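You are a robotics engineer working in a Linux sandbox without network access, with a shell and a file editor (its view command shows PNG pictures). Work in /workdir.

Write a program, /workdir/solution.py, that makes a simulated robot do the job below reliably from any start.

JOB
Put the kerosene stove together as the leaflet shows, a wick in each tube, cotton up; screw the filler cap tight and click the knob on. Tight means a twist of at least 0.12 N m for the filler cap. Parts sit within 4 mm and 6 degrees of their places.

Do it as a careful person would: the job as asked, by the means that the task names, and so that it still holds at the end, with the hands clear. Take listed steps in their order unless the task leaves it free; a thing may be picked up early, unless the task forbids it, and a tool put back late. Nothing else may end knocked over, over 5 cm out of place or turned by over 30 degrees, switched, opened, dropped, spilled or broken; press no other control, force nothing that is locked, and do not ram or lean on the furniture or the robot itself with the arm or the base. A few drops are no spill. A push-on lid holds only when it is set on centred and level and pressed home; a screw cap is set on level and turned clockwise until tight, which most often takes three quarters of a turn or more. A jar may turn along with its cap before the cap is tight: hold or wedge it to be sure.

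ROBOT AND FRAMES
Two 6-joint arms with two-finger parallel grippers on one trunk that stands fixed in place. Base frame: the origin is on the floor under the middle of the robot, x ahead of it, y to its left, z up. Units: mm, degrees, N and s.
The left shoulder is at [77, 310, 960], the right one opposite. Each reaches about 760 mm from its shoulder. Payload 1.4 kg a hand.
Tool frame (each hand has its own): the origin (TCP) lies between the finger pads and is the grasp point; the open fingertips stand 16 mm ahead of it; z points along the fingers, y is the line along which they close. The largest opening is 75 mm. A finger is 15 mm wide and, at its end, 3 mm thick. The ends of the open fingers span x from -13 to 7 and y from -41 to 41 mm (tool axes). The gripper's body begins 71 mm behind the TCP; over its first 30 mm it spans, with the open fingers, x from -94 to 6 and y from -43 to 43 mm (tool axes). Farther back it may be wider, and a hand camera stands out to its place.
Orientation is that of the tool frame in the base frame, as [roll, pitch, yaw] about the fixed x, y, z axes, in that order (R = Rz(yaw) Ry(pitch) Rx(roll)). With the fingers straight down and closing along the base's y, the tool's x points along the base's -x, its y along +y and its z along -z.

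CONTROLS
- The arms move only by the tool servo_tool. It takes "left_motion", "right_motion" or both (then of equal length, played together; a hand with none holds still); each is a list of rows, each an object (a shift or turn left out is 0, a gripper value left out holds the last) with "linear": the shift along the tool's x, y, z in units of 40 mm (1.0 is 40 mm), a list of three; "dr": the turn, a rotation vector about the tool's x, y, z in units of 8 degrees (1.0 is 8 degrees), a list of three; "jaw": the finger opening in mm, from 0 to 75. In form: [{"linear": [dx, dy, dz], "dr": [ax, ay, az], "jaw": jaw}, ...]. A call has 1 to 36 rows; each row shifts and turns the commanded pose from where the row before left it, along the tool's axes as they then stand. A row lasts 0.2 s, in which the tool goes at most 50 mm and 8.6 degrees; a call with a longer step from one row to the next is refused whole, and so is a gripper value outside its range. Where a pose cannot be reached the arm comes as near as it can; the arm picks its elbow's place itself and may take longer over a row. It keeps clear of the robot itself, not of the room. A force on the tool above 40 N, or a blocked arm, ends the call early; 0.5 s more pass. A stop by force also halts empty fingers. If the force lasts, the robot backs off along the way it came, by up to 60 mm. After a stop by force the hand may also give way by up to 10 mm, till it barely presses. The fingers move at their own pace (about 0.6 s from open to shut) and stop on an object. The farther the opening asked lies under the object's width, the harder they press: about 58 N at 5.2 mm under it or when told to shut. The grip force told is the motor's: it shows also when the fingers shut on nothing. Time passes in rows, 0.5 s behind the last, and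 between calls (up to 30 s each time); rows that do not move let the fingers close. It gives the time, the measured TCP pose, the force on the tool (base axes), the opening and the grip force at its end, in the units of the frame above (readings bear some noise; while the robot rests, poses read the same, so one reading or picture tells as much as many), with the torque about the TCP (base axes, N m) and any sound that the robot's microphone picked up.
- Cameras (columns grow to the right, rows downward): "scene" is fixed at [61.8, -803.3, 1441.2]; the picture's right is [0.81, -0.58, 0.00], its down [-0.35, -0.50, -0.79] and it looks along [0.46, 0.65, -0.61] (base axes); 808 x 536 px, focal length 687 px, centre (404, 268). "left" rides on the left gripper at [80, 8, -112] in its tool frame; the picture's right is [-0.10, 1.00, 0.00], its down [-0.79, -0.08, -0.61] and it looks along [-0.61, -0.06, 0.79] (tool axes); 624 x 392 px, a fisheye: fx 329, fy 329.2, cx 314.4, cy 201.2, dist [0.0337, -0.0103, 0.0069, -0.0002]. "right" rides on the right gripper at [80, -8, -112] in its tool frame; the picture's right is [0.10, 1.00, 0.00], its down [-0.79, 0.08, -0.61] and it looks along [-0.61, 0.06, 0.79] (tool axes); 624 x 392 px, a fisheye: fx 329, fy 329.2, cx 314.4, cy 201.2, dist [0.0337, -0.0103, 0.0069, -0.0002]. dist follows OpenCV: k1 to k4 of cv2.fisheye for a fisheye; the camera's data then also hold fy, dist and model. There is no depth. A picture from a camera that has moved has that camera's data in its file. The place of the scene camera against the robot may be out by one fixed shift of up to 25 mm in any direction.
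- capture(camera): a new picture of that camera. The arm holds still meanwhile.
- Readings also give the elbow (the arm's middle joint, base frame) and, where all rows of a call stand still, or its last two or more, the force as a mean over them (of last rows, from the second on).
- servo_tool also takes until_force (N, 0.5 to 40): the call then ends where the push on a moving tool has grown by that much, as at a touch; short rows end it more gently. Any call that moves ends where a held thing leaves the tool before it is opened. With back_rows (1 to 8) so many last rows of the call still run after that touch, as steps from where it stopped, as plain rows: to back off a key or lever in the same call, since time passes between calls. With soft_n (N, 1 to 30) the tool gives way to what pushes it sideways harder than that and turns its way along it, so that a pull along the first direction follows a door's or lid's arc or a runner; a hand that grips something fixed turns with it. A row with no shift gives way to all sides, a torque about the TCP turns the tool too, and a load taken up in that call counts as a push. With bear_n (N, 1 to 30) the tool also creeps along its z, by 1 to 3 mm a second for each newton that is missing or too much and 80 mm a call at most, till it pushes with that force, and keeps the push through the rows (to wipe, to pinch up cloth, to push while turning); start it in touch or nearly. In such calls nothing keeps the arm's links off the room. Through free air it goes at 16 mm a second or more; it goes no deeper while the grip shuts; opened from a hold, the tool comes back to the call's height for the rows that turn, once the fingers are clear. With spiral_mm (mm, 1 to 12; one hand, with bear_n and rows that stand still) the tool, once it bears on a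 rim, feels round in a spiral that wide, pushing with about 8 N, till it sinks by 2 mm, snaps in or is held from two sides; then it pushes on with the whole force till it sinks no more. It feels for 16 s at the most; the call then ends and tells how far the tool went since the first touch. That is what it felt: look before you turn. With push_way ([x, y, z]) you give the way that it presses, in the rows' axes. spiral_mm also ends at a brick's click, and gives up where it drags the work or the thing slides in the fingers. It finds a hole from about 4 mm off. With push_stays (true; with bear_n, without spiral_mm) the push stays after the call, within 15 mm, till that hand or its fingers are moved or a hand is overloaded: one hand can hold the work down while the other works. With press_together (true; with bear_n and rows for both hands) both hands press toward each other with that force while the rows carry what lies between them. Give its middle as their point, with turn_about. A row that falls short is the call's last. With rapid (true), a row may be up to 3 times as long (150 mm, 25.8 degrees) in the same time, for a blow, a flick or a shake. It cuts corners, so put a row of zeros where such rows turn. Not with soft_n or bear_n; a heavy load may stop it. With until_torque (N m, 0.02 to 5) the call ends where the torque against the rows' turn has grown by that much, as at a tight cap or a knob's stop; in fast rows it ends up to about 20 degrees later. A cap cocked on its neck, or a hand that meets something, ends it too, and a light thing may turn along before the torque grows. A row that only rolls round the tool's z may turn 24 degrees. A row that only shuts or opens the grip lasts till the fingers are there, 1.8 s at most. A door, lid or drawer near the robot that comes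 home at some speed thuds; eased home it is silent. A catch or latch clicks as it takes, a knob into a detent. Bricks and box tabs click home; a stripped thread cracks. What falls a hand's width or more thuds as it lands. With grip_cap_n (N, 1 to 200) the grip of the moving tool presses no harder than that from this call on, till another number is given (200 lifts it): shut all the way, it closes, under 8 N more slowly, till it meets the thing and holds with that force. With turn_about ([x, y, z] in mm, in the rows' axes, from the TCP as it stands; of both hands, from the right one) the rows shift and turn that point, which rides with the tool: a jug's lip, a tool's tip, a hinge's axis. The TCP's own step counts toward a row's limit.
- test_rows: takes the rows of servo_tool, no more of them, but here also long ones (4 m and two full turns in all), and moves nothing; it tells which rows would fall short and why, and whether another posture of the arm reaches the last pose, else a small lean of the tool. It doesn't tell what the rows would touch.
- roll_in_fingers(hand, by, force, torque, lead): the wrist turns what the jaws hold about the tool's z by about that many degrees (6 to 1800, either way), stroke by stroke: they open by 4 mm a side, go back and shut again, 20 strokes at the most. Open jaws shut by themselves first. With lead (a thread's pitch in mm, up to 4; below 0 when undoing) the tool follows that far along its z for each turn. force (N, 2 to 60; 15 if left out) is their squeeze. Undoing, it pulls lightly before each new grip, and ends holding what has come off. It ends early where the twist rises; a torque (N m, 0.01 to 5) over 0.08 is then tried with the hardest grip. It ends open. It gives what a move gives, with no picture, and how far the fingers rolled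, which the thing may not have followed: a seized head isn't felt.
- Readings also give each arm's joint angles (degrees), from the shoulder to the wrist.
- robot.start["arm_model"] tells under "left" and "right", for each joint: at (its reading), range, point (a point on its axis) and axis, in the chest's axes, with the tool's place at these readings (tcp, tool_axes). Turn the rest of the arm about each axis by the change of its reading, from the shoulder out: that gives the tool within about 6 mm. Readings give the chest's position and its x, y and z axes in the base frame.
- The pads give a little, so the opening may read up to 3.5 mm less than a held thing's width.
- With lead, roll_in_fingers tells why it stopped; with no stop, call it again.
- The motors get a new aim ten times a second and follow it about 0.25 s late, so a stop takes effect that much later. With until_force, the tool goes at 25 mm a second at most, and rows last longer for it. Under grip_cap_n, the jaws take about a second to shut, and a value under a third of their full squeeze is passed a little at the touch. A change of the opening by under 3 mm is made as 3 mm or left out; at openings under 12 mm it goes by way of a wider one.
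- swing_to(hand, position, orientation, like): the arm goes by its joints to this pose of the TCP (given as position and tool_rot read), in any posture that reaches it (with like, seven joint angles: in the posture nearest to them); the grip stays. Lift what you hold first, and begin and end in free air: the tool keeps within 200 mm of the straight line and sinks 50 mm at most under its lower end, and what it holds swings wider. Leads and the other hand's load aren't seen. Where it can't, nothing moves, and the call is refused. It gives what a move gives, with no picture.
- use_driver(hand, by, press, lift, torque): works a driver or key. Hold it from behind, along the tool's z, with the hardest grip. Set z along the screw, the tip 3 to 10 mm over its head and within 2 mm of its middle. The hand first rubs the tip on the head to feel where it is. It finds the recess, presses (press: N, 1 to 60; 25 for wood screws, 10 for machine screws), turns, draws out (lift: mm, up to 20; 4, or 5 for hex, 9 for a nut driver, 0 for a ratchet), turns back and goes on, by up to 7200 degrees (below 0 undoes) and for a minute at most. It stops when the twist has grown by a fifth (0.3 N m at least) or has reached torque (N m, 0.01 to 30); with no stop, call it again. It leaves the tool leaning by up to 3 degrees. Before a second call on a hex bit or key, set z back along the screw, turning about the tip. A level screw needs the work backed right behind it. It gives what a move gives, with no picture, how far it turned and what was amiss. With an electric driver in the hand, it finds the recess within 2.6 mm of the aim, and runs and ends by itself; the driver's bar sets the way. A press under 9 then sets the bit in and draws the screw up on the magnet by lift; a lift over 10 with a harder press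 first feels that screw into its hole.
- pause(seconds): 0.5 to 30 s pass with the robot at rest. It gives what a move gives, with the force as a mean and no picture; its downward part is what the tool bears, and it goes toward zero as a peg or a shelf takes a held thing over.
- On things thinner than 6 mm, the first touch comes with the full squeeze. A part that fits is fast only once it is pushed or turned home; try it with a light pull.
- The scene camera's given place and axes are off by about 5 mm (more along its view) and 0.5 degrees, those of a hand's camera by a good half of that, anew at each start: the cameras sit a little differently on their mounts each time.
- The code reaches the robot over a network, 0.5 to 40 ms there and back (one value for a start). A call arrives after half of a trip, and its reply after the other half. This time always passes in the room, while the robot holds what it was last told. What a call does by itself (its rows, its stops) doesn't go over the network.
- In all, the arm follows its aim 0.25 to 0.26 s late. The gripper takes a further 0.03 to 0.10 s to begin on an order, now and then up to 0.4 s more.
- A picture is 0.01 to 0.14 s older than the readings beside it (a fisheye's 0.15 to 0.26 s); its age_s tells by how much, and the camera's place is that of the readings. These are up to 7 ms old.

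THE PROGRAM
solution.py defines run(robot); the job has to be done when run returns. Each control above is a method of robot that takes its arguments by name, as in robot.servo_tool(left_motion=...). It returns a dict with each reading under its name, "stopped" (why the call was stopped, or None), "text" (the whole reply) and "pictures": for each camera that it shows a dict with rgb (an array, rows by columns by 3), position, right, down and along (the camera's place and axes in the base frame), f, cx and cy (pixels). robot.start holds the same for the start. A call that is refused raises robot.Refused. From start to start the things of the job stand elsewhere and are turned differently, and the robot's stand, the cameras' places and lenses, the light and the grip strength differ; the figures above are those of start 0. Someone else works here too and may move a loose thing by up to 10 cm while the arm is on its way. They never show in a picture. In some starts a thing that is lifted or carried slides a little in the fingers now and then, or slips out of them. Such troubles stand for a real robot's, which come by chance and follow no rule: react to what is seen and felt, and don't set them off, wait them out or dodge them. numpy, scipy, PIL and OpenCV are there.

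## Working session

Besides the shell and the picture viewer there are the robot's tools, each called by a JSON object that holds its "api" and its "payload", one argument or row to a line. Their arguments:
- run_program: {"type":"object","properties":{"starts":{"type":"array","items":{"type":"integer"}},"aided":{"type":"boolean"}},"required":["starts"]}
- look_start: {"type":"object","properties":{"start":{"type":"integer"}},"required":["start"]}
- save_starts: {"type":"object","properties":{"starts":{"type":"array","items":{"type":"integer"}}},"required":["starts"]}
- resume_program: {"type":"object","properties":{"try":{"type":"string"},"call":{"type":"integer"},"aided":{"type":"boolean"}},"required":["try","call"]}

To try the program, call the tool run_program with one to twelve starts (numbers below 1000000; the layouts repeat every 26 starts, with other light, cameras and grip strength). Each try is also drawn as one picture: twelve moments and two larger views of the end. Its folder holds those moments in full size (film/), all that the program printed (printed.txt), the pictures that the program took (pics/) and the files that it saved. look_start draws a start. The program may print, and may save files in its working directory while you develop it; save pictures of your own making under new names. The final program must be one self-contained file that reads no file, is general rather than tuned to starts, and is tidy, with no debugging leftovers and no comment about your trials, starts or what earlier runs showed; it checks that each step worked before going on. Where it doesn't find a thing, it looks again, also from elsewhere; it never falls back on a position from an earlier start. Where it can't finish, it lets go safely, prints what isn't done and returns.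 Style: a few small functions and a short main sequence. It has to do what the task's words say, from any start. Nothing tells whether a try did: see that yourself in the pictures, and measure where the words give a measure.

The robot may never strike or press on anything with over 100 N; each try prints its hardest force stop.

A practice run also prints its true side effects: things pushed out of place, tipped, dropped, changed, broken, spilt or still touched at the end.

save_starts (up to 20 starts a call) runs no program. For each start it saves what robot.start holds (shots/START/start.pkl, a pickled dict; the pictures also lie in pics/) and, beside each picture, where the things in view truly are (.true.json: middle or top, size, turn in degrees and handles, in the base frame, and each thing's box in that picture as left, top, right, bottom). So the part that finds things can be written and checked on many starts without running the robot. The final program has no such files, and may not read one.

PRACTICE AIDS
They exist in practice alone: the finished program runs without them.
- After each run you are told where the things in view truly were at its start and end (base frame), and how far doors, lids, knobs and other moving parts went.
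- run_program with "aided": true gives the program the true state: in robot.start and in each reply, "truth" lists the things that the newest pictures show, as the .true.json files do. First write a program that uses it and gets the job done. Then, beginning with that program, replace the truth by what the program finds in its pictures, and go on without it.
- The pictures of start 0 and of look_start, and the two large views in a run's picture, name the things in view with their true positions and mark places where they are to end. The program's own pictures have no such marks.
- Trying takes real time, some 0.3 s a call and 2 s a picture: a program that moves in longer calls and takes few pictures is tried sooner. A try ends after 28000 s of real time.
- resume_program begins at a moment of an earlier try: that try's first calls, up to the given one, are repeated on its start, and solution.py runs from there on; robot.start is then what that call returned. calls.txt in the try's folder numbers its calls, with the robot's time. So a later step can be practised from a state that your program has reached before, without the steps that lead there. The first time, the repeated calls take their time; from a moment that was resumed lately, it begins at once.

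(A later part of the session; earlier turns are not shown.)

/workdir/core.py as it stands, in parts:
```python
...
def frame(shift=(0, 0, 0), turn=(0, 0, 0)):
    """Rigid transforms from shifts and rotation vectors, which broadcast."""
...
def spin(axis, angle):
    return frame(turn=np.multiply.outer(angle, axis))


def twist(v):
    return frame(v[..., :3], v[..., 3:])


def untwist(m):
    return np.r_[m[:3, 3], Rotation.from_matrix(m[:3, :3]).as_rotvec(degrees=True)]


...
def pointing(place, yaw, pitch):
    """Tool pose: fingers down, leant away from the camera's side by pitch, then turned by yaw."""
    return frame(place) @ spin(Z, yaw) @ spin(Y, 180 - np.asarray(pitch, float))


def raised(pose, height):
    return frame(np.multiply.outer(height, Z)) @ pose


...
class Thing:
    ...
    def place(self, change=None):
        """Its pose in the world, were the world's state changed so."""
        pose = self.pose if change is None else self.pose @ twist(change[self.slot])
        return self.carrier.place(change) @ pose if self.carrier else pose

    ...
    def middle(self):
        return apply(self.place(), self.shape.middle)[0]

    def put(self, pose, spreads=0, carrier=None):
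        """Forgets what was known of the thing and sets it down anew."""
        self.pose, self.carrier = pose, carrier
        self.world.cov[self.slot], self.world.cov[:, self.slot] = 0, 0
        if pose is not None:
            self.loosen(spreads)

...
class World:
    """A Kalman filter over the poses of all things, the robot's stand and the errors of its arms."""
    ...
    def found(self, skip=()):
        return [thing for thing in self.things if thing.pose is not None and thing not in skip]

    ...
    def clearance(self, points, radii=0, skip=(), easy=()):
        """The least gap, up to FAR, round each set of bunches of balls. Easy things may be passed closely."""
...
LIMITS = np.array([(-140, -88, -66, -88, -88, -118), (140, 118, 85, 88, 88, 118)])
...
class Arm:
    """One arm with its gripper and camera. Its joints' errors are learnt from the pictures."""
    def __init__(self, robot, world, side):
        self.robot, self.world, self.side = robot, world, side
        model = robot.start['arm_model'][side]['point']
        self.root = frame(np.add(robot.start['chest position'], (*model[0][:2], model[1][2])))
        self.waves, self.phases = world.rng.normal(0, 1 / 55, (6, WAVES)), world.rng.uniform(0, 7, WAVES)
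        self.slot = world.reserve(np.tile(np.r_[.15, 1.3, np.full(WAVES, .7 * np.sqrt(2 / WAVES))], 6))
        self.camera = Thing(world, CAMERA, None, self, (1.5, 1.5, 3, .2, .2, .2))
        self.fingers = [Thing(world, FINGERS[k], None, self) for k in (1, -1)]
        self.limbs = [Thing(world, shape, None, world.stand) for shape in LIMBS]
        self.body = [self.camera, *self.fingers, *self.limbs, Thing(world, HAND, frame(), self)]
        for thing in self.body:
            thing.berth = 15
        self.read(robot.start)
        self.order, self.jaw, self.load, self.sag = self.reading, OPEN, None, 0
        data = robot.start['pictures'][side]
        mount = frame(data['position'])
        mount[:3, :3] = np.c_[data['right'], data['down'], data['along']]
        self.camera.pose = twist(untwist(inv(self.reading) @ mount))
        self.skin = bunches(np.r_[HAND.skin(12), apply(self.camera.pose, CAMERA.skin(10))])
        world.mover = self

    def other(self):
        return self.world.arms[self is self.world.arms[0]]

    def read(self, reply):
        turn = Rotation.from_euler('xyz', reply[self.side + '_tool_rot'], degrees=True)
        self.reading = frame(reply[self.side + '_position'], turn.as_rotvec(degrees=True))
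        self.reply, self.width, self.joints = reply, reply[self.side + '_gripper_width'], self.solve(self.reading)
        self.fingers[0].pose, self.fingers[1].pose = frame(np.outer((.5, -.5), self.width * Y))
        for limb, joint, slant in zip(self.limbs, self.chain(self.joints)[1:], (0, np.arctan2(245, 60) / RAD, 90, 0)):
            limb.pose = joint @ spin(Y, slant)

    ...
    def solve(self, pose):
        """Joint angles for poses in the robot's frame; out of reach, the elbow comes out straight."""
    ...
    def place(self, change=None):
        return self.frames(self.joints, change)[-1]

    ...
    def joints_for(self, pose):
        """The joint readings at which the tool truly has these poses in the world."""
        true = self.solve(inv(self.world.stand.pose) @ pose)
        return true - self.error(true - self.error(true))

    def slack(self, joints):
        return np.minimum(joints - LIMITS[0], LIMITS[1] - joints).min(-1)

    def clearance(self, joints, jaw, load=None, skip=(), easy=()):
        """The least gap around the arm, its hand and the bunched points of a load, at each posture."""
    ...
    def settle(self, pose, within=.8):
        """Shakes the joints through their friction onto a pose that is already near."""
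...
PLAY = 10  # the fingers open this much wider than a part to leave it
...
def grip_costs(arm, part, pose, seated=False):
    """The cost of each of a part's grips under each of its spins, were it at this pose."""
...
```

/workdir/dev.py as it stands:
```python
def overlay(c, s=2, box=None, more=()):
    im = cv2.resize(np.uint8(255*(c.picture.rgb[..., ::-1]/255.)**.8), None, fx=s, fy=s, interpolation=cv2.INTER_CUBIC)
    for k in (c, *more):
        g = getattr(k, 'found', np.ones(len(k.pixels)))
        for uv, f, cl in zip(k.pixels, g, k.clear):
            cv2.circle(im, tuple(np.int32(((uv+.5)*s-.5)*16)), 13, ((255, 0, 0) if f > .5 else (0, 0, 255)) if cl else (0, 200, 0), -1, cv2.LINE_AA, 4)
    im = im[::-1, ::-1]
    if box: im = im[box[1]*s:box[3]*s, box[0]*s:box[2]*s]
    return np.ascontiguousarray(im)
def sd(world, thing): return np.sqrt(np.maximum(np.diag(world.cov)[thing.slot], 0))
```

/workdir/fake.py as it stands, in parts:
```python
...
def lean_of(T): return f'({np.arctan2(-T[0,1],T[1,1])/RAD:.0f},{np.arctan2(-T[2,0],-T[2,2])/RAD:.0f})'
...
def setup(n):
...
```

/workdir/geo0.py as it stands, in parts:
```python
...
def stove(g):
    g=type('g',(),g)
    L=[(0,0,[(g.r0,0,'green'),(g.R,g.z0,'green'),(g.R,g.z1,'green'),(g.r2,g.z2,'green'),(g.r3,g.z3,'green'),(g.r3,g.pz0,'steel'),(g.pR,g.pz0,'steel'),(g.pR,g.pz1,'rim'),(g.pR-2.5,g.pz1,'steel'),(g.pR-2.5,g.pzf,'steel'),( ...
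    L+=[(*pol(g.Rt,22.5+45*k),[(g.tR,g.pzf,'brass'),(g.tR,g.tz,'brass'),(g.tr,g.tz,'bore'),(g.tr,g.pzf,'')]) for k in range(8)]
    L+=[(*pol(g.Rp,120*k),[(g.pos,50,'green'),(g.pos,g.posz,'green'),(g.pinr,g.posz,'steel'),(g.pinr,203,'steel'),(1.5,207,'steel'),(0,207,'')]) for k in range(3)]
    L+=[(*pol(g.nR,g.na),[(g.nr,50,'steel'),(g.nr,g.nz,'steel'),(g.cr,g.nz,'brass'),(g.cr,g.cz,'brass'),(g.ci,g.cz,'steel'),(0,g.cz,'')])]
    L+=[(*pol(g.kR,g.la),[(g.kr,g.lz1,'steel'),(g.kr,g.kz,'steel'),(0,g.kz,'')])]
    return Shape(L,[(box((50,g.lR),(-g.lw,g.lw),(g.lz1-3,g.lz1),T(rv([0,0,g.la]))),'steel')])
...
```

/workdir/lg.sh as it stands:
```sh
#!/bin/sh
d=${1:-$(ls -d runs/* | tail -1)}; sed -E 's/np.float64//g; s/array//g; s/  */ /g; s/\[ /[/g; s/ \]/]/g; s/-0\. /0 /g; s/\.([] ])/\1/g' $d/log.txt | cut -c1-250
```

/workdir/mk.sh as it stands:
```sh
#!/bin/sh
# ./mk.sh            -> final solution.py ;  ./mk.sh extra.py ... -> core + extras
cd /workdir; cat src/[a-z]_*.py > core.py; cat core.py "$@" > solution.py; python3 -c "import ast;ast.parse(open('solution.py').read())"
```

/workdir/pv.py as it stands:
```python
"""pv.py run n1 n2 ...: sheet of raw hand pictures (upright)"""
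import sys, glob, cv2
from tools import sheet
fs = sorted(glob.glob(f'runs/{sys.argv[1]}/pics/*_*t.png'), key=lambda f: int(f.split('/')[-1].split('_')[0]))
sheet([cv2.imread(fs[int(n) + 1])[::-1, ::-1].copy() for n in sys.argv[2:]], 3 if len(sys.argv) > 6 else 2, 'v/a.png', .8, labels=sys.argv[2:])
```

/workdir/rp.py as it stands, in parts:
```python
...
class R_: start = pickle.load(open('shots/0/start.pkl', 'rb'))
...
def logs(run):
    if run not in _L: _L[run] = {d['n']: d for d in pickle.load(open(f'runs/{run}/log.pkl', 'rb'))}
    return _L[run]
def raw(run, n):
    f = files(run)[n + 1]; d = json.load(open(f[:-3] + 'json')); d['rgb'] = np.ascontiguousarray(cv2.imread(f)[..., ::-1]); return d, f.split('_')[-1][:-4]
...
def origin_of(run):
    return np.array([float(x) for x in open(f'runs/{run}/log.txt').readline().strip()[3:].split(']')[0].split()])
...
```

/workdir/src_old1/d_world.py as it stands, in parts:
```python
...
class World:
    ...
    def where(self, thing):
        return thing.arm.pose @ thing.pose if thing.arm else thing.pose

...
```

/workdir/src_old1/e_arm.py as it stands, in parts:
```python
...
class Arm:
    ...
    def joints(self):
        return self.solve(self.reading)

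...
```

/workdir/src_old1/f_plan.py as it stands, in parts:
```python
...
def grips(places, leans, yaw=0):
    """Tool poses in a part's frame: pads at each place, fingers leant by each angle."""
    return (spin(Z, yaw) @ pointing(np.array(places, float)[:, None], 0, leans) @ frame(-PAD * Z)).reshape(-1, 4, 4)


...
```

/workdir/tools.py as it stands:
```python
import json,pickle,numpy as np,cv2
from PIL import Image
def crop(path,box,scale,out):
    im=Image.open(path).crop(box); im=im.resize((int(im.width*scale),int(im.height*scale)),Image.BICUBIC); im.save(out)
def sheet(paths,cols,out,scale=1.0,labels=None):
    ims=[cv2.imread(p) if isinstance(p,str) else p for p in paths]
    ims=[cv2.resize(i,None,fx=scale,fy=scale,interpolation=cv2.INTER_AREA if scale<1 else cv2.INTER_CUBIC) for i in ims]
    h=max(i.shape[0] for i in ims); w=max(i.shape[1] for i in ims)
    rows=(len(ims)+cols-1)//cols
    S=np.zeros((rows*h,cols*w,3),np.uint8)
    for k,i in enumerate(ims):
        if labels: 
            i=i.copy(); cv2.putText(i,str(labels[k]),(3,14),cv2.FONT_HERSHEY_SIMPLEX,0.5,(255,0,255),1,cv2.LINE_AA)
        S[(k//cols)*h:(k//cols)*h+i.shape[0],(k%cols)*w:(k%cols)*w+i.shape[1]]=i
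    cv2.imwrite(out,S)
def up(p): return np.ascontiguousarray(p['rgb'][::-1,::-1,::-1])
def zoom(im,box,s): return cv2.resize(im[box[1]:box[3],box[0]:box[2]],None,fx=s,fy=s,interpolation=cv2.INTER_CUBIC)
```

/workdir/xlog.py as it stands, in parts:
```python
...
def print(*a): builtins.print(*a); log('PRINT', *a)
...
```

View /workdir/v/a.png

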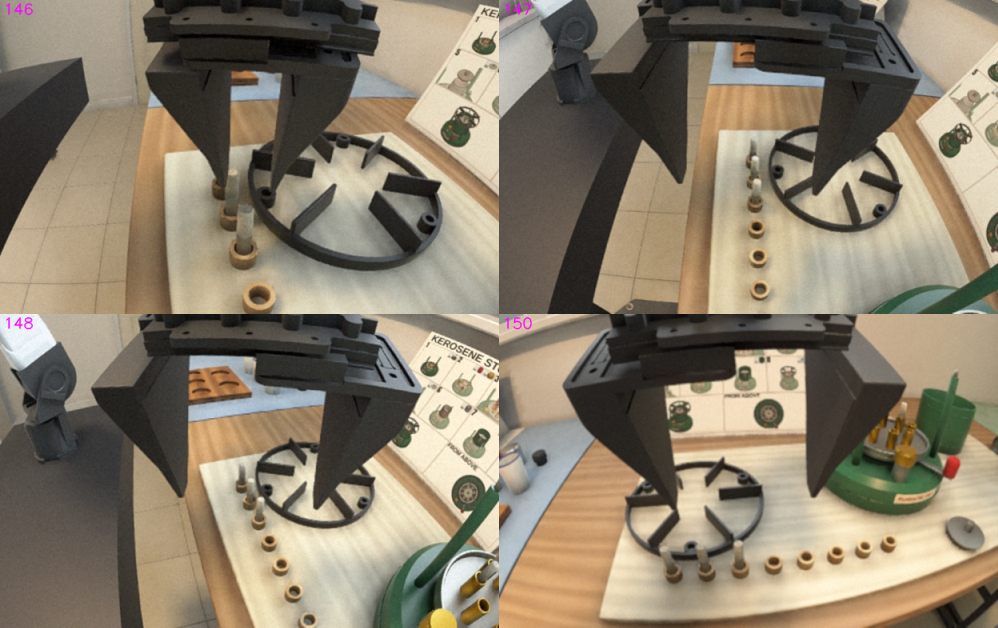

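```bash
cd /workdir && export OMP_NUM_THREADS=1; cat > t39.py <<'E'
from fake import *
for n in sys.argv[1:]:
    robot, world, parts = setup(n)
    for p in parts[:12]: p.put(p.seat, 0, p.base)
    for o in parts[12:]:
        start = o.place()
        for arm in world.arms:
            a = grip_costs(arm, o, start); b = grip_costs(arm, o, o.base.place() @ o.seat, True); s = a.min(0) + b.min(0); g = s.argmin()
            T = raised(o.seat @ o.spins[:, None] @ o.grips, o.stages[0] + 15); sl = np.minimum(arm.slack(arm.joints_for(T)), arm.slack(arm.joints_for(o.seat @ o.spins[:, None] @ o.grips)))
            sl = np.where(np.isfinite(b), sl, -9)
            print(n, o.name, arm.side, f'{s.min():.1f} pick {a.min():.1f} {np.isfinite(a).sum()} seat {b.min():.1f} {np.isfinite(b).sum()} best slack {sl.max():.1f}', [lean_of((o.seat @ o.spins[i] @ o.grips[j])) for i, j in np.argwhere(np.isfinite(b))][:12] if np.isfinite(b).sum() < 30 else '')
        o.put(o.seat, 0, o.base)
E
python3 t39.py 18 0
```

```text
18 outer sleeve left inf pick inf 0 seat inf 0 best slack -9.0 []
18 outer sleeve right 7.8 pick 1.2 248 seat 5.3 4 best slack 5.7 ['(40,40)', '(40,40)', '(50,40)', '(50,40)']
18 heat shield left inf pick inf 0 seat inf 0 best slack -9.0 []
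18 heat shield right 10.2 pick 2.2 32 seat 7.1 4 best slack 28.3 ['(40,50)', '(50,50)', '(60,50)', '(70,50)']
18 pan support left 7.4 pick 1.3 42 seat 3.3 4 best slack 55.7 ['(-30,50)', '(-30,60)', '(-30,50)', '(-30,60)']
18 pan support right 11.3 pick 6.4 1 seat 2.1 15 best slack 66.8 ['(30,30)', '(30,40)', '(30,50)', '(30,60)', '(30,30)', '(30,40)', '(30,50)', '(30,60)', '(150,-30)', '(150,-40)', '(150,-30)', '(-30,50)']
0 outer sleeve left inf pick inf 0 seat inf 0 best slack -9.0 []
0 outer sleeve right 6.1 pick 1.2 250 seat 3.7 10 best slack 21.1 ['(20,40)', '(20,40)', '(30,40)', '(30,40)', '(40,40)', '(40,40)', '(50,40)', '(50,40)', '(60,40)', '(60,40)']
0 heat shield left inf pick inf 0 seat inf 0 best slack -9.0 []
0 heat shield right 10.2 pick 2.8 22 seat 7.0 4 best slack 36.4 ['(40,50)', '(50,50)', '(60,50)', '(70,50)']
0 pan support left 7.8 pick 1.3 26 seat 4.0 4 best slack 42.5 ['(-30,50)', '(-30,60)', '(-30,50)', '(-30,60)']
0 pan support right 5.1 pick 2.8 3 seat 2.0 14 best slack 66.0 ['(30,30)', '(30,40)', '(30,50)', '(30,60)', '(30,30)', '(30,40)', '(30,50)', '(30,60)', '(-30,40)', '(-30,50)', '(-30,60)', '(-30,40)']
```

```bash
cd /workdir && export OMP_NUM_THREADS=1; cat > t39.py <<'E'
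from fake import *
for n in sys.argv[1:]:
    robot, world, parts = setup(n); arm = world.arms[1]
    print(robot.start['arm_model']['right']['range'])
    for p in parts[:12]: p.put(p.seat, 0, p.base)
    for o in parts[12:14]:
        o.put(o.seat)
        for lean in range(30, 61, 5):
            row = []
            for yaw in range(20, 81, 10):
                T = o.seat @ spin(Z, yaw) @ pointing((0, o.grips[0][1, 3], o.shape.middle[2] * 2 - 10), 0, lean) @ frame(-10 * Z)
                j = arm.joints_for(np.array([raised(T, h) for h in (0, o.stages[0] + 15)])); s = np.minimum(j - LIMITS[0], LIMITS[1] - j).min(0)
                gs = [(arm.clearance(j[:1], o.widths[0] + PLAY, None, [x for x in world.found() if x is not t], (o,))[0], getattr(t, 'name', 'stove')[:3]) for t in (world.stove, parts[10], parts[11], parts[12], o)]
                row.append(f'{s.min():5.1f}j{s.argmin() + 1} {min(gs)[0]:4.1f}{min(gs)[1]}')
            print(o.name[:5], lean, ' | '.join(row))
        o.put(o.seat, 0, o.base)
E
python3 t39.py 18; python3 - <<'E'
import cv2
from tools import sheet
sheet([cv2.imread(f'runs/030_start76/o{n:03d}.jpg')[150:784,250:1000] for n in (146,136)],2,'v/a.png',.9)
E
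```

```text
[[-148.0, 173.0], [-88.0, 118.0], [0.0, 0.0], [2.0, 175.0], [-88.0, 88.0], [2.0, 178.0], [-118.0, 118.0]]
outer 30 -10.2j3  6.1out | -10.2j3  6.1out | -10.2j3  6.1out | -10.2j3  6.1out | -10.2j3  6.1out | -10.2j3  6.1out | -10.2j3  6.1out
outer 35 -10.2j3  4.7out | -10.2j3  4.7out | -10.2j3  4.7out | -10.2j3  4.7out | -10.2j3  4.7out | -10.2j3  4.7out | -10.2j3  4.7out
outer 40 -10.2j3  3.7out |  -5.9j3  3.7out |   5.4j3  3.7out |   5.7j3  3.7out |  -5.0j3  3.7out | -10.2j3  3.7out | -10.2j3  3.7out
outer 45  16.5j3  2.8out |  23.7j3  2.8out |  26.7j3  2.8out |  26.0j3  2.8out |  21.3j3  2.8out |   9.5j3  2.8out | -10.2j3  2.8out
outer 50  32.8j3 -2.1out |  37.8j3 -2.1out |  39.7j3 -2.1out |  38.7j3 -2.1out |  34.4j3 -2.1out |  25.1j3 -2.1out |   3.5j3 -2.1out
outer 55  44.5j3 -9.6out |  48.7j3 -9.6out |  50.2j3 -9.6out |  49.0j3 -9.6out |  44.6j3 -9.6out |  36.1j3 -9.6out |  19.7j3 -9.6out
outer 60  54.2j3 -11.0out |  57.8j3 -11.0out |  59.0j3 -11.0out |  57.7j3 -11.0out |  52.3j5 -11.0out |  42.7j5 -11.0out |  30.3j3 -11.0out
heat  30 -10.2j3 -1.3sto | -10.2j3  1.6sto | -10.2j3  0.9sto | -10.2j3  6.5out | -10.2j3  6.5out | -10.2j3  6.5out | -10.8j4  6.5out
heat  35 -10.2j3 -1.6sto | -10.2j3  1.2sto | -10.2j3  2.1sto | -10.2j3  6.4out | -10.2j3  6.4out | -10.2j3  6.4out | -10.2j3  6.4out
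heat  40 -10.2j3 -0.7sto | -10.2j3  1.4sto | -10.2j3  3.9sto | -10.2j3  6.3out | -10.2j3  6.3out | -10.2j3  6.3out | -10.2j3  6.3out
heat  45 -10.2j3 -0.2sto | -10.2j3  2.2sto |   7.8j3  5.9sto |  10.3j3  6.2out |   5.2j3  6.2out | -10.2j3  6.2out | -10.2j3  6.2out
heat  50  12.8j3 -0.1sto |  23.2j3  1.4hea |  27.8j3  1.4hea |  28.5j3  1.4hea |  25.0j3  1.4hea |  14.9j3  1.4hea | -10.2j3  1.4hea
heat  55  30.5j3 -2.0hea |  37.4j3 -2.0hea |  40.7j3 -2.0hea |  40.9j3 -2.0hea |  37.4j3 -2.0hea |  29.1j3 -2.0hea |  10.1j3 -2.0hea
heat  60  42.7j3 -3.1hea |  48.3j3 -3.1hea |  51.0j3 -3.1hea |  50.9j3 -3.1hea |  47.5j3 -3.1hea |  39.8j3 -3.1hea |  24.3j3 -3.1hea
```

View /workdir/v/a.png

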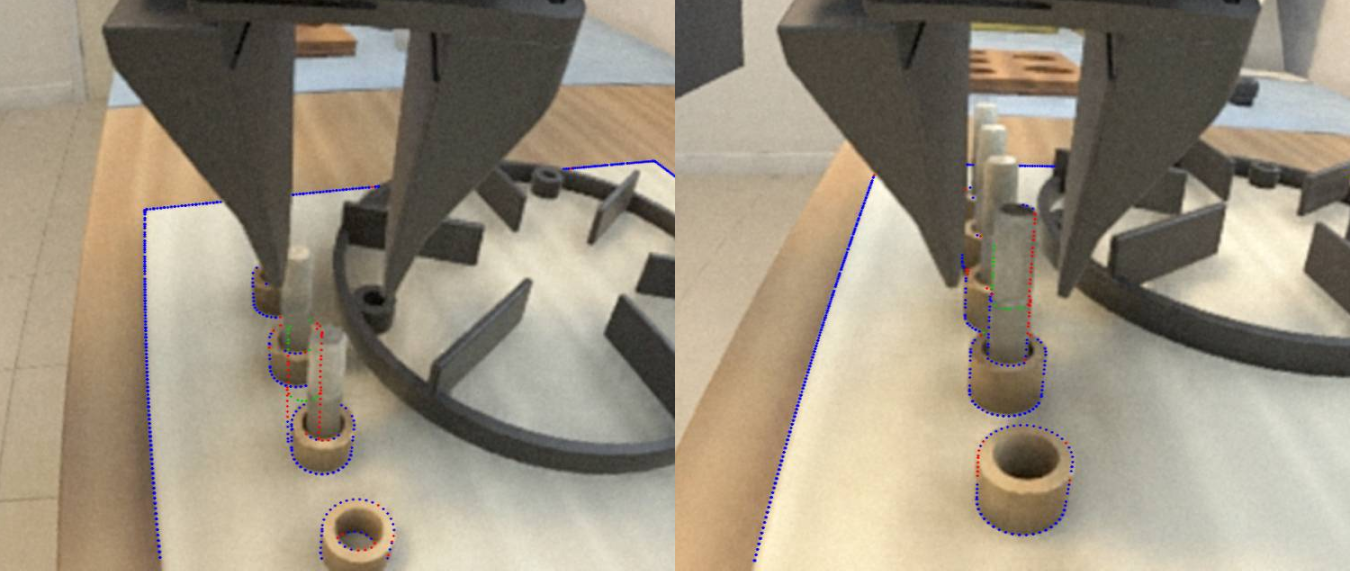

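```bash
cd /workdir && ./lg.sh runs/030_start64 | grep -B19 -m1 "wick 1 does not" | cut -c1-170; echo; ./lg.sh runs/030_start64 | grep -B3 -A1 "inner sleeve is not where\|shield is not where\|left the tool" | cut -c1-170;  echo ==65; ./lg.sh runs/030_start65 | grep -B24 -m1 "knob does not" | cut -c1-170
```

```text
 p87 c300 rl wick 1 0.68* 0.68* 0.67 0.64 d [0 0 0 0 -0.1 0] at [37.7 12.9 134.2] true[0.1 -1 0.8] t1/0
 p89 c303 rl wick 1 0.57* 0.61* 0.57 0.59 d [0.1 0 0 0.1 0 0] at [39 11.9 132.9] true[-0.2 -1.2 1.1] t1/1
 p91 c310 rl wick 1 0.67* 0.64* 0.68 0.60 d [0 0 0 0 0 0] at [39.2 12.1 134.9] true[0.7 -1.6 0.1] t1/1
 p93 c316 rl wick 1 0.70* 0.64* 0.71 0.65 d [0 0 0.1 0 -0.1 0] at [39 11.9 134.5] true[0.2 -1.8 0.5] t1/0
 p95 c322 rl wick 1 0.64* 0.65* 0.65 0.66 d [0.1 0 -0.1 0 0 0] at [38 12.2 134.2] true[0.3 -2.3 0.8] t1/0
 p97 c328 rl wick 1 0.65* 0.64* 0.64 0.64 d [0.1 0 -0.1 0 0 0] at [37.6 11.9 133.8] true[0.7 -2.2 0.2] t1/0
 p99 c331 rl wick 1 0.63* 0.60* 0.61 0.62 d [0.3 0 -0.2 0.1 -0.2 0] at [38.8 11 132.5] true[0.4 -2.4 0.5] t0/2
 p101 c338 rl wick 1 0.67* 0.68* 0.68 0.68 d [-0.3 0 0.1 0 0.1 -0] at [38.3 11.6 134.1] true[0.2 -2 0.9] t1/1
 p103 c344 rl wick 1 0.66* 0.66* 0.71 0.64 d [0 0 0 0 0.1 0] at [38.5 11.1 134.4] true[1.1 -2.8 0.6] t1/0
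 p105 c350 rl wick 1 0.70* 0.65* 0.71 0.60 d [0.1 0 0 0 0 -0] at [40.8 9.8 135.2] true[0.9 -2.9 0.8] t1/1
 p107 c356 rl wick 1 0.71* 0.66* 0.68 0.60 d [0 0 0 0 0 0] at [40.6 9.9 135.1] true[1.3 -3.1 0.9] t1/0
 p109 c359 rl wick 1 0.62* 0.66* 0.60 0.65 d [0.4 0 -0.2 0 -0.1 0] at [42 8.8 133.6] true[1.7 -3.4 0.4] t2/3
 p111 c366 rl wick 1 0.69* 0.66* 0.74 0.65 d [-0.3 0 0.1 0 0.1 0] at [39.7 9.9 134.2] true[1.3 -3.5 0.8] t1/1
 p113 c372 rl wick 1 0.73* 0.66* 0.69 0.68 d [-0.1 0 0.2 0 0 0] at [40.3 9.4 134.4] true[2 -3.4 0.6] t1/0
 p115 c378 rl wick 1 0.73* 0.65* 0.69 0.66 d [-0.1 0 0.1 0 0.1 0] at [39.8 9.4 134.3] true[1.6 -3.5 0.7] t1/0
 p116 c383 right stove 0.67 0.70 [0 0 0 0 0 -0] [4.6 -4.5 0 0 0 -3]
 p117 c384 rl wick 1 0.51* 0.64* 0.53 0.66 d [-0.2 0 0.2 0.1 -0.1 -0] at [43.4 7 134.5] true[3.1 -3.6 0.5] t0/1
 p118 c386 right stove 0.68 0.70 [0 0 0 0 0 -0] [6 -4.3 0 0 0 -3.7]
 p119 c387 rl wick 1 0.64* 0.66* 0.66 0.65 d [0.5 0 -0.3 0.1 -0.2 -0] at [45.7 6 134.3] true[4.6 -5 0.7] t2/3
PRINT the wick 1 does not go in; trying again

< plan 1.2s right pick(yaw 60 lean 20) place(yaw 36 lean 20) pad [0 0 76] w 58.0+16 final True [4.8 -3.7 75.5]
> pick c1008 inner sleeve right
 p349 c1011 r inner sleeve 0.09 0.55* d [18.9 1.1 0.7 0 0 0] at [-45 -303.5 44.8] true[-1 -0.5 -0.8] t0/0
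PRINT the inner sleeve is not where it was; trying again
> retreat c1013
--
< plan 0.4s right pick(yaw -0 lean 40) place(yaw 57 lean 40) pad [0 68.5 102] w 3.5+16 final True [5.5 -2.7 75.5]
> pick c1138 heat shield right
 p396 c1141 r heat shield 0.70 0.70* d [2.3 17.3 0.7 0 0 -0.2] at [2.7 -206.5 56.9] true[-0.7 0.5 -0.9] t0/0
PRINT the heat shield is not where it was; trying again
> retreat c1143
--
 p426 c1225 l pan support 0.67* 0.67 d [0.1 -0.2 0.1 -0.1 0 -0.1] at [-12.4 350.8 54.1] true[0.4 -1.8 -1.1] t1/0
< pick 26.7s width 3.8 force 52.0
> insert c1225 pan support left
 NOTE call 1226 stopped in row 8 (left hand): the held thing left the tool; the commanded pose is now the measured one ['stopped in row 8 (left hand): the held thing left
PRINT the left arm was stopped: stopped in row 8 (left hand): the held thing left the tool; the commanded pose is now the measured one; trying again
> retreat c1226
==65
> set_down c178 knob right
 p48 c181 r knob 0.67* 0.68 d [-0.1 0.1 0.1 0 0.1 0] at [-193.9 -69.7 52.6] true[0.9 1.7 0.4] t88/90
 p49 c185 r knob 0.72* 0.72 d [-0.1 0 0 0 0.3 0] at [-196.3 -69.7 31.5] true[1.3 1.7 0.5] t88/90
 p50 c187 r knob 0.72* 0.73 d [-0.1 0 0 0 0.2 0] at [-195.8 -70.2 17.5] true[0.8 1.2 0.5] t88/90
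> plan c190 knob
< plan 2.3s left pick(yaw -84 lean 40) place(yaw -160 lean -50) pad [2.3 0 18.9] w 21.5+16 final True [-109.9 -57.1 68]
> pick c190 knob left
 p51 c193 l knob 0.76* 0.76 d [0.2 -2 -3.8 -1.3 0 -0] at [-196.3 -74 11.5] true[0.3 4 -0.5] t87/90
 p52 c197 l knob 0.63* 0.63 d [0.3 -0.2 -1.4 0.2 0 0] at [-196.6 -75.2 11.7] true[0.6 5.2 -0.7] t87/90
 p53 c200 l knob 0.60* 0.60 d [0 0 -0.7 0.3 0 0] at [-196.6 -75.7 11.7] true[0.6 5.7 -0.7] t87/90
 p54 c203 l knob 0.64* 0.69 d [-0.3 0.3 -0.1 0.2 1 -0.1] at [-196.2 -76.6 51.3] true[0.2 5.6 1.7] t87/89
< pick 32.0s width 22.0 force 51.0
> insert c203 knob left
 p55 c205 l knob 0.29 0.58* d [-2.1 -0.3 2.5 -0.4 7.7 0.1] at [-110.3 -60.2 114.8] true[-0.5 0.4 0.2] t3/7
 p56 c208 l knob 0.63* 0.63 d [0 0 0.6 -0.2 0.3 -0] at [-109.3 -58.9 101.1] true[-0.3 -0.5 -0.1] t6/0
 p57 c210 l knob 0.66* 0.69 d [0 0 0.3 -0.2 0.1 -0] at [-108.5 -59.3 94.9] true[0.1 -0.3 -0.9] t5/1
 p58 c213 l knob 0.68* 0.70 d [0 0 0.2 -0.1 0.1 -0] at [-108.7 -58.3 97.8] true[-0.7 -0.4 -1.8] t6/0
 p59 c215 l knob 0.61* 0.63 d [0 0 0.1 -0.1 0.1 -0] at [-107.9 -60 95.3] true[-0.3 0.1 -1.3] t5/2
 p60 c220 l knob 0.67* 0.65 d [0 0 0 -0.1 0.1 -0] at [-108.4 -59.1 98.5] true[0.1 0.2 -1.5] t6/0
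 p61 c222 l knob 0.64* 0.64 d [0 0 0.1 0 0 -0] at [-108.1 -60.8 95.8] true[-0.1 -0.2 -1.8] t5/2
 p62 c225 l knob 0.64* 0.64 d [0 0 0 -0.1 0 -0] at [-108.9 -59.1 99.4] true[-0.3 0.2 -1.4] t6/0
 p63 c227 l knob 0.69* 0.68 d [0 0 0 0 0 -0] at [-109 -59.7 95.8] true[-0.1 -0.2 -1.8] t5/2
 p64 c231 l knob 0.66* 0.65 d [0 0 0.1 0 0 -0] at [-107.9 -58.5 99] true[-0.3 -0.4 -2] t6/0
 p65 c233 l knob 0.64* 0.69 d [0 0 0 0 0 -0] at [-105.4 -59.7 95.6] true[-0.6 -0.3 -1.6] t6/2
PRINT the knob does not go in; trying again
```

```bash
cd /workdir && echo ==55; ./lg.sh runs/030_start55 | grep -B3 "PRINT" | cut -c1-250;  echo ==61; ./lg.sh runs/030_start61 | grep -B3 "PRINT" | cut -c1-170; echo ==76;  ./lg.sh runs/030_start76 | grep -B8 -m1 "PRINT" | cut -c1-170; grep -h END runs/030*/log.txt
```

```text
==55
 p210 c634 lr inner sleeve 0.47 0.59 0.72* 0.78* d [4 -2 3.1 -1.5 -4.2 -0] at [12.2 11.9 146.4] true[-0.2 -0.1 -0.4] t8/8
 p212 c641 lr inner sleeve 0.79* 0.76* 0.85 0.76 d [4.1 0 -0.1 0 -3.1 -0.1] at [9.5 9.5 164.7] true[0.2 0.1 -0.7] t6/6
 NOTE call 642 None ["right hand out of reach, approached as far as the arm can: row 3 (row 3: the arm can't take that pose from this posture; short by 14.0 mm and 2.0 degrees)"]
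PRINT the right arm was stopped: out of reach; trying again
--
 p215 c661 r inner sleeve 0.35* 0.37 d [0 0 0 0 0 0] at [-2.5 -412.3 57.1] true[-0.5 0.3 -1.1] t1/1
> survey c670
 NOTE call 671 None ['right hand out of reach, approached as far as the arm can: row 1 (row 1: joint 4 at its end (1 is at the shoulder); short by 25.0 mm and 2.0 degrees)']
PRINT the right arm was stopped: out of reach; trying again
--
 p279 c855 lr inner sleeve 0.74* 0.79* 0.78 0.79 d [0.1 0 0 0 -0.1 -0] at [13 3.6 164] true[2 -5.2 -0] t3/3
 p281 c858 lr inner sleeve 0.70* 0.80* 0.69 0.80 d [0 -0.1 0 0 0 0] at [14.9 4.7 147.5] true[1.3 -5.4 -0.5] t5/5
 NOTE call 859 None ["right hand out of reach, approached as far as the arm can: row 4 (row 4: the arm can't take that pose from this posture; short by 7.0 mm and 1.0 degrees)"]
PRINT the right arm was stopped: out of reach; trying again
==61
< plan 2.5s right pick(yaw 40 lean 10) place(yaw -20 lean 10) pad [-0.5 0 15] w 29.0+16 final True [-89.7 28.4 90]
> pick c46 filler cap right
 p22 c48 r filler cap 0.40* 0.40 d [0 -0.3 -0.1 0 0 -0] at [-210.3 24.6 8.9] true[0.3 0.4 0.1] t0/0
PRINT the filler cap is not where it was; trying again
--
< plan 2.4s right pick(yaw 40 lean 10) place(yaw -20 lean 10) pad [-0.5 0 15] w 29.0+16 final True [-89.8 28.6 90]
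> pick c77 filler cap right
 p32 c79 r filler cap 0.42* 0.43 d [0.2 0.1 -0.1 0 0 -0] at [-210.6 24.9 8.9] true[0.6 0.1 0.1] t0/0
PRINT the filler cap is not where it was; trying again
--
< plan 2.3s right pick(yaw 40 lean 10) place(yaw -20 lean 10) pad [-0.5 0 15] w 29.0+16 final True [-89.9 28.1 90]
> pick c123 filler cap right
 p49 c125 r filler cap 0.43* 0.43 d [0.9 0.1 0 0 0 -0] at [-210.5 24.9 8.9] true[0.5 0.1 0.1] t0/0
PRINT the filler cap is not where it was; trying again
==76
 [0.02] [0.06] [-0.02] p40 c135 r filler cap 0.85 d [0.1 -0.1 -0.7 0 0.1 0] at [-89.9 27.9 94.6] true[-0.3 -0.1 -0.6] t0/1
 [0.07] [0.08] [0.21] p41 c143 r filler cap 0.78 d [0.1 0 -0.7 0 -0.1 -0] at [-89.9 28 94] true[-0.3 -0.2 -1] t0/1
 [0.16] [0.07] [0.2] [0.22] [0.19] [0.18] [0.28] [0.16] [0.15] [0.24] [0.2] [0.3] [0.28] [0.31] [0.37] p42 c163 r filler cap 0.64 d [-0.1 -0.2 -0.4 0.1 -0.2 -0] at [-89.8
< tighten 434.7s [-89.4 29.1 84.6] [-0.5 -1.5 0 0 0 -0.1]
> plan c164 knob
< plan 58.3s right pick(yaw 100 lean -30) place(yaw -55 lean 60) pad [-1.5 0 9.4] w 21.5+8 final False [-178.9 -178.3 11.3]
> pick c164 knob right
 p43 c166 r knob 0.38* 0.38 d [0.3 1.3 0 0 0 -0] at [-239.6 5.4 2] true[0.6 0.6 0] t180/180
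PRINT the knob is not where it was; trying again
END 4104s cpu 301s calls 1101 pics 364
END 2716s cpu 326s calls 843 pics 296
END 4510s cpu 495s calls 1274 pics 442
END 2592s cpu 241s calls 800 pics 292
END 2415s cpu 239s calls 720 pics 261
END 3784s cpu 750s calls 1056 pics 315
END 3204s cpu 636s calls 947 pics 337
END 2253s cpu 252s calls 685 pics 249
```

```bash
cd /workdir && ./lg.sh runs/030_start64 | grep -A10 "plan c.* wick 1" | cut -c1-170 | head -14;  ./lg.sh runs/030_start64 | grep -A1 "plan c.* wick 1" | tail -1; python3 pv.py 030_start64 98 99 116 117
```

```text
> plan c234 wick 1
< plan 0.6s left pick(yaw -90 lean 20) place(yaw -20 lean 20) pad [0 0 42] w 9.0+16 final True [36.9 14.3 75.5]
> pick c234 wick 1 left
 p64 c237 l wick 1 0.32* 0.40 d [0 0 0 0 0 0] at [-160 69 25.9] true[0 3 0.1] t10/0
 p65 c240 l wick 1 0.33* 0.25 d [0 0 0 0 0 0] at [-160 69 25.9] true[0 3 0.1] t10/0
 p66 c242 l wick 1 0.35* 0.06 d [-0.3 -1.2 0 0 0 -0] at [-161.2 69.3 25.9] true[1.2 2.7 0.1] t10/0
 p67 c245 l wick 1 0.46 0.64* d [5.9 -0.8 0 -0.8 -7.9 -0] at [-159.6 67.9 63.5] true[0.6 4.1 2.5] t10/8
< pick 30.4s width 8.9 force 24.6
> insert c245 wick 1 left
 p69 c249 rl wick 1 0.66* 0.62* 0.69 0.63 d [-2.5 0.3 3.6 0.2 -2.2 0] at [32 18.4 153] true[-0.4 -0.3 -0] t2/2
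 p71 c255 rl wick 1 0.60* 0.62* 0.58 0.63 d [0 0 0 0 0.1 0] at [38.1 16.2 132.4] true[-0.3 -0.5 0.6] t0/0
--
> plan c705 wick 1
< plan 0.6s right pick(yaw 80 lean 30) place(yaw 16 lean 30) pad [0 0 42] w 9.0+16 final True [42.8 10.6 75.5]
< plan 0.6s right pick(yaw 80 lean 30) place(yaw 16 lean 30) pad [0 0 42] w 9.0+16 final True [42.8 10.6 75.5]
```

View /workdir/v/a.png

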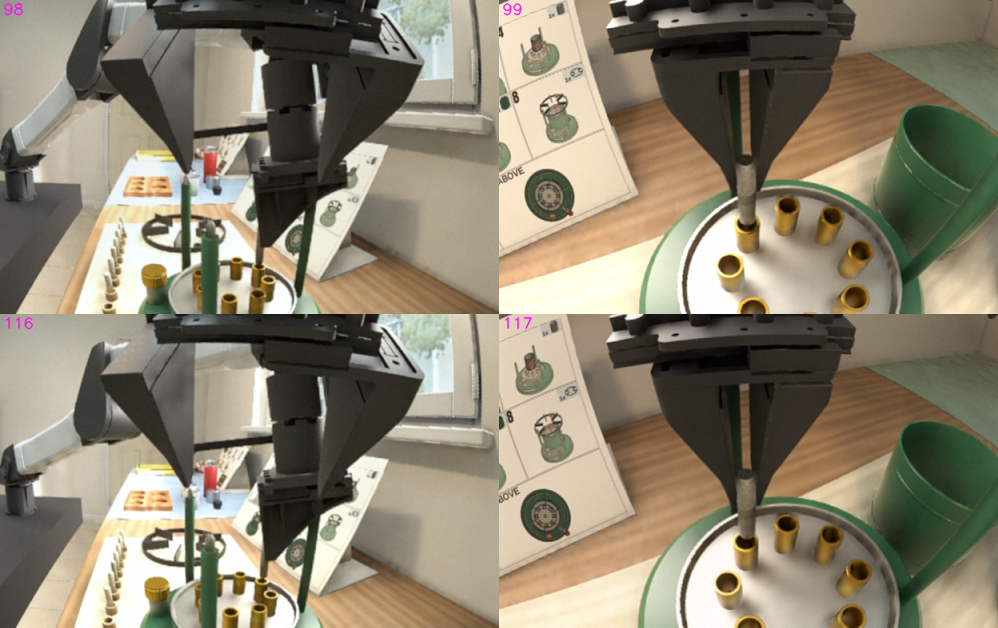

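```bash
cd /workdir && ./lg.sh runs/030_start55 | sed -n '/plan c.* inner/,/seated.*inner/p' | grep -v identify | cut -c1-150 | awk 'NR<34 || /^[<>P]/' | head -64; python3 pv.py 030_start55 207 208 209 210
```

```text
> plan c565 inner sleeve
< plan 1.0s right pick(yaw -20 lean 30) place(yaw 30 lean 30) pad [0 0 76] w 58.0+16 final True [0 -1 75.5]
> pick c565 inner sleeve right
 p187 c568 r inner sleeve 0.51* 0.51 d [0.8 0.7 0.2 0 0 0] at [4.7 -408.4 44.3] true[-0.7 0.4 -0.3] t0/0
 p188 c571 r inner sleeve 0.51* 0.51 d [-0.1 -0.6 0.2 0 0 0] at [4.5 -408.8 44.5] true[-0.5 0.8 -0.5] t0/0
 p189 c573 r inner sleeve 0.52* 0.53 d [0.3 -0.4 0 0 0 -0] at [4.7 -408.8 44.4] true[-0.7 0.8 -0.4] t0/0
 p190 c577 r inner sleeve 0.48* 0.39 d [0.3 0.3 0.1 0.1 -0.2 -0] at [6.5 -409.8 87.7] true[-0.5 0.8 -0.7] t0/1
< pick 24.8s width 58.1 force 53.4
> insert c577 inner sleeve right
 p192 c581 lr inner sleeve 0.78* 0.74* 0.77 0.75 d [-0.5 -0.2 0.1 0 0.3 -0] at [1.7 -1.9 194.6] true[-0.4 0.7 -0.6] t0/0
 p194 c588 lr inner sleeve 0.81* 0.75* 0.81 0.75 d [0 0 0.1 0 0 -0] at [4 1.7 184.5] true[-0.3 0.3 -0.5] t1/1
 p196 c594 lr inner sleeve 0.81* 0.75* 0.82 0.75 d [0.2 0 -0.1 0 0 0] at [5.1 2.1 183.7] true[-0.3 0 -0.7] t1/1
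 p198 c600 lr inner sleeve 0.82* 0.75* 0.81 0.75 d [0.3 0 -0.1 0 0 0] at [5.9 1.8 186.6] true[-0.1 0.6 -0.6] t2/2
 p200 c606 lr inner sleeve 0.79* 0.75* 0.78 0.75 d [0.1 0 -0.1 0 0 -0] at [5 2.7 187.5] true[-0.1 0.7 -0.5] t2/2
 p202 c613 lr inner sleeve 0.79* 0.76* 0.79 0.76 d [0.4 0 0 0 -0.3 0] at [11.3 5.3 170.4] true[-0.4 0.2 -0.4] t4/4
 p204 c619 lr inner sleeve 0.80* 0.78* 0.80 0.77 d [0.1 0 -0.1 0 0 -0] at [11.7 5.6 170.5] true[0.2 0.1 -0.5] t3/3
 p206 c625 lr inner sleeve 0.81* 0.76* 0.81 0.77 d [0.2 -0.1 -0.1 0 -0.1 0] at [11.1 6.6 170.4] true[-0.2 0.1 -0.4] t3/3
 p208 c631 lr inner sleeve 0.84* 0.77* 0.85 0.78 d [-0.1 0.2 0.1 0.1 0 -0] at [11.3 8.5 170.1] true[0.5 0.4 -0.1] t4/4
 p210 c634 lr inner sleeve 0.47 0.59 0.72* 0.78* d [4 -2 3.1 -1.5 -4.2 -0] at [12.2 11.9 146.4] true[-0.2 -0.1 -0.4] t8/8
 p212 c641 lr inner sleeve 0.79* 0.76* 0.85 0.76 d [4.1 0 -0.1 0 -3.1 -0.1] at [9.5 9.5 164.7] true[0.2 0.1 -0.7] t6/6
 NOTE call 642 None ["right hand out of reach, approached as far as the arm can: row 3 (row 3: the arm can't take that pose from this posture; short b
PRINT the right arm was stopped: out of reach; trying again
> retreat c642
> set_down c646 inner sleeve right
 p213 c649 r inner sleeve 0.48* 0.53 d [0.3 0 -0.1 0 -0.3 -0] at [-15.6 -423.8 95.1] true[0.6 0.8 -1.1] t3/3
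 p214 c655 r inner sleeve 0.35* 0.35 d [0.1 0 0 0 -0.1 -0] at [-4.3 -411.1 67.7] true[0.3 1.1 -0.7] t2/2
 p215 c661 r inner sleeve 0.35* 0.37 d [0 0 0 0 0 0] at [-2.5 -412.3 57.1] true[-0.5 0.3 -1.1] t1/1
> survey c670
 NOTE call 671 None ['right hand out of reach, approached as far as the arm can: row 1 (row 1: joint 4 at its end (1 is at the shoulder); short by 25.
PRINT the right arm was stopped: out of reach; trying again
> retreat c671
> survey c675
 p216 c677 right stove 0.67 0.68 [0 -1.4 0.5 0.2 0 0.1] [2.1 -3.3 0 0 0 -1.2]
< survey 10.6s inner+
> plan c679 inner sleeve
< plan 0.9s right pick(yaw -20 lean 30) place(yaw 29 lean 30) pad [0 0 76] w 58.0+16 final True [2 -3.6 75.5]
> pick c679 inner sleeve right
< pick 15.2s width 57.0 force 52.8
> insert c688 inner sleeve right
PRINT the right arm was stopped: out of reach; trying again
> retreat c859
> set_down c863 inner sleeve right
> survey c880
< survey 14.2s inner+
> plan c884 inner sleeve
< plan 0.9s right pick(yaw -10 lean 30) place(yaw 39 lean 30) pad [0 0 68] w 58.0+16 final True [1.8 -5.9 75.5]
> pick c884 inner sleeve right
< pick 26.5s width 58.2 force 53.0
> insert c897 inner sleeve right
< insert 83.1s eyes 2 at [1.5 -0.6 0.1 -0.1 -0.2 0.4]
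> seated c921 inner sleeve
```

View /workdir/v/a.png

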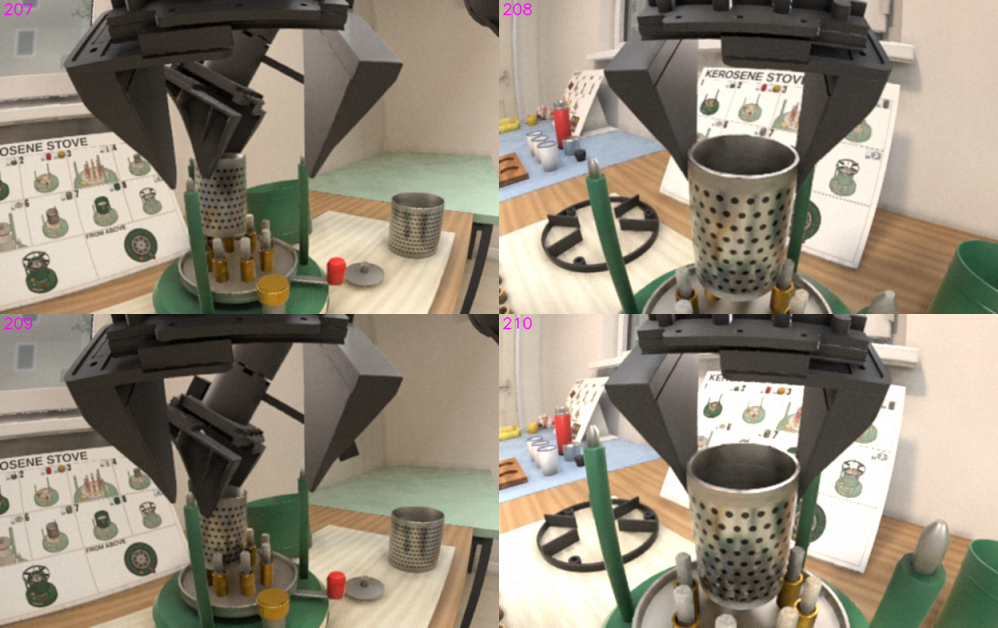

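```bash
cd /workdir && export OMP_NUM_THREADS=1; cat > t41.py <<'E'
from rp import *
run=sys.argv[1]
w=World(); w.stand.put(frame()); w.arms=[Arm(R_,w,s) for s in ('left','right')]; A=dict(zip(('left','right'),w.arms))
S=origin_of(run)
for t in (w.board,w.table,w.leaflet): t.put(None)
w.stove.put(frame(S))
for n in map(int, sys.argv[2:]):
    d,side=raw(run,n); a=A[side]
    cam=frame(d['position']); cam[:3,:3]=np.c_[d['right'],d['down'],d['along']]
    T=twist(untwist(cam@inv(a.camera.pose)))
    a.read({a.side+'_position':T[:3,3],a.side+'_tool_rot':Rotation.from_matrix(T[:3,:3]).as_euler('xyz',degrees=True),a.side+'_gripper_width':logs(run)[n]['jaw']})
    for t in a.other().body: t.berth = 0
    print(n, side, T[:3,3], a.joints, 'gap other', a.clearance(a.joints[None], a.width, None, [w.stove, w.stand]), 'est', logs(run)[n]['tool'][:3,3])
E
python3 t41.py 030_start55 191 192 193 194 196 198 200 202 204 206 208 210 212; sed -n 578,600p runs/030_start55/calls.txt | tr '\n' ';'
```

```text
191 left [401.75  64.76 982.05] [-34.04   1.09  22.34  20.91  -2.06   3.09] gap other [37.24] est [-135.67   96.26  233.59]
192 right [533.78 -29.96 986.25] [ 29.49  50.25 -56.54  65.46   0.3    1.21] gap other [32.59] est [ -1.19  -3.16 234.81]
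193 left [401.46  64.59 981.63] [-34.08   1.11  22.39  20.9   -2.06   3.09] gap other [50.] est [-135.72   96.47  233.54]
194 right [535.82 -27.58 975.77] [ 29.62  47.27 -48.17  58.84   0.25   1.25] gap other [31.92] est [  0.28  -0.13 224.57]
196 right [536.78 -27.59 975.13] [ 29.62  47.5  -48.42  58.82   0.08   1.2 ] gap other [32.29] est [  1.14   0.21 223.89]
198 right [537.68 -27.95 978.  ] [ 29.49  47.9  -49.77  59.66   0.27   1.11] gap other [32.91] est [  1.65  -0.29 226.78]
200 right [536.47 -27.13 979.07] [ 29.63  47.77 -49.8   59.83   0.19   1.37] gap other [31.61] est [  0.79   0.61 227.8 ]
202 right [540.92 -25.39 961.35] [ 29.63  45.47 -41.01  51.87  -0.01   1.26] gap other [33.54] est [  5.91   2.6  210.63]
204 right [541.62 -24.97 961.02] [ 29.55  46.29 -42.51  52.88   0.31   1.1 ] gap other [34.98] est [  6.45   2.82 210.8 ]
206 right [541.23 -24.9  960.54] [ 29.55  46.13 -42.11  52.64   0.4    1.09] gap other [34.9] est [  5.82   3.75 210.7 ]
208 right [542.26 -24.12 959.96] [ 29.4   46.41 -42.42  52.56   0.91   1.21] gap other [36.33] est [  6.42   5.29 210.23]
210 right [541.55 -21.1  932.87] [ 29.92  44.96 -33.48  44.54   0.25   1.03] gap other [36.37] est [  5.69   9.13 183.5 ]
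212 right [541.16 -23.3  953.58] [ 29.29  55.9  -60.07  65.57   1.71   1.24] gap other [38.39] est [  5.19   6.85 202.29]
578 1329.7 s servo_tool;579 1335.0 s servo_tool;580 1335.0 s capture;581 1335.5 s capture;582 1337.4 s servo_tool;583 1340.5 s servo_tool;584 1343.6 s servo_tool;585 1346.7 s servo_tool;586 1349.9 s servo_tool;587 1349.9 s capture;588 1350.3 s capture;589 1354.1 s servo_tool;590 1357.2 s servo_tool;591 1360.3 s servo_tool;592 1363.4 s servo_tool;593 1363.5 s capture;594 1363.9 s capture;595 1367.6 s servo_tool;596 1370.8 s servo_tool;597 1373.9 s servo_tool;598 1377.0 s servo_tool;599 1377.1 s capture;600 1377.5 s capture;
```

```bash
cd /workdir && cat > x11.py <<'E'
def run(robot):
    np.set_printoptions(precision=1, suppress=True, linewidth=200)
    world = World(); world.stand.put(frame((-535, 30, -752))); world.stove.put(frame())
    world.arms = [Arm(robot, world, side) for side in ('left', 'right')]
    arm = world.arms[1]; out = open('log.txt', 'w'); _send = arm.send
    def send(j, *a, **k):
        _send(j, *a, **k); r = arm.reply
        print('  cmd', arm.solve(arm.order), 'got-cmd', arm.joints - arm.solve(arm.order), 'xyz', (arm.reading - arm.order)[:3, 3], 'sag', arm.sag, 'J', np.array(r['right_joint angles']), 'F', r['right_force'], file=out)
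    arm.send = send
    for z in (232, 214, 250, 214, 190):
        T = pointing((0, 0, z), 30, 30); print('to', z, arm.joints_for(T), file=out)
        (arm.travel if z == 232 else arm.slide)(T); arm.settle(T, .6); print(' miss', (arm.place() - T)[:3, 3], file=out)
E
./mk.sh x11.py
```

```text
(no output)
```

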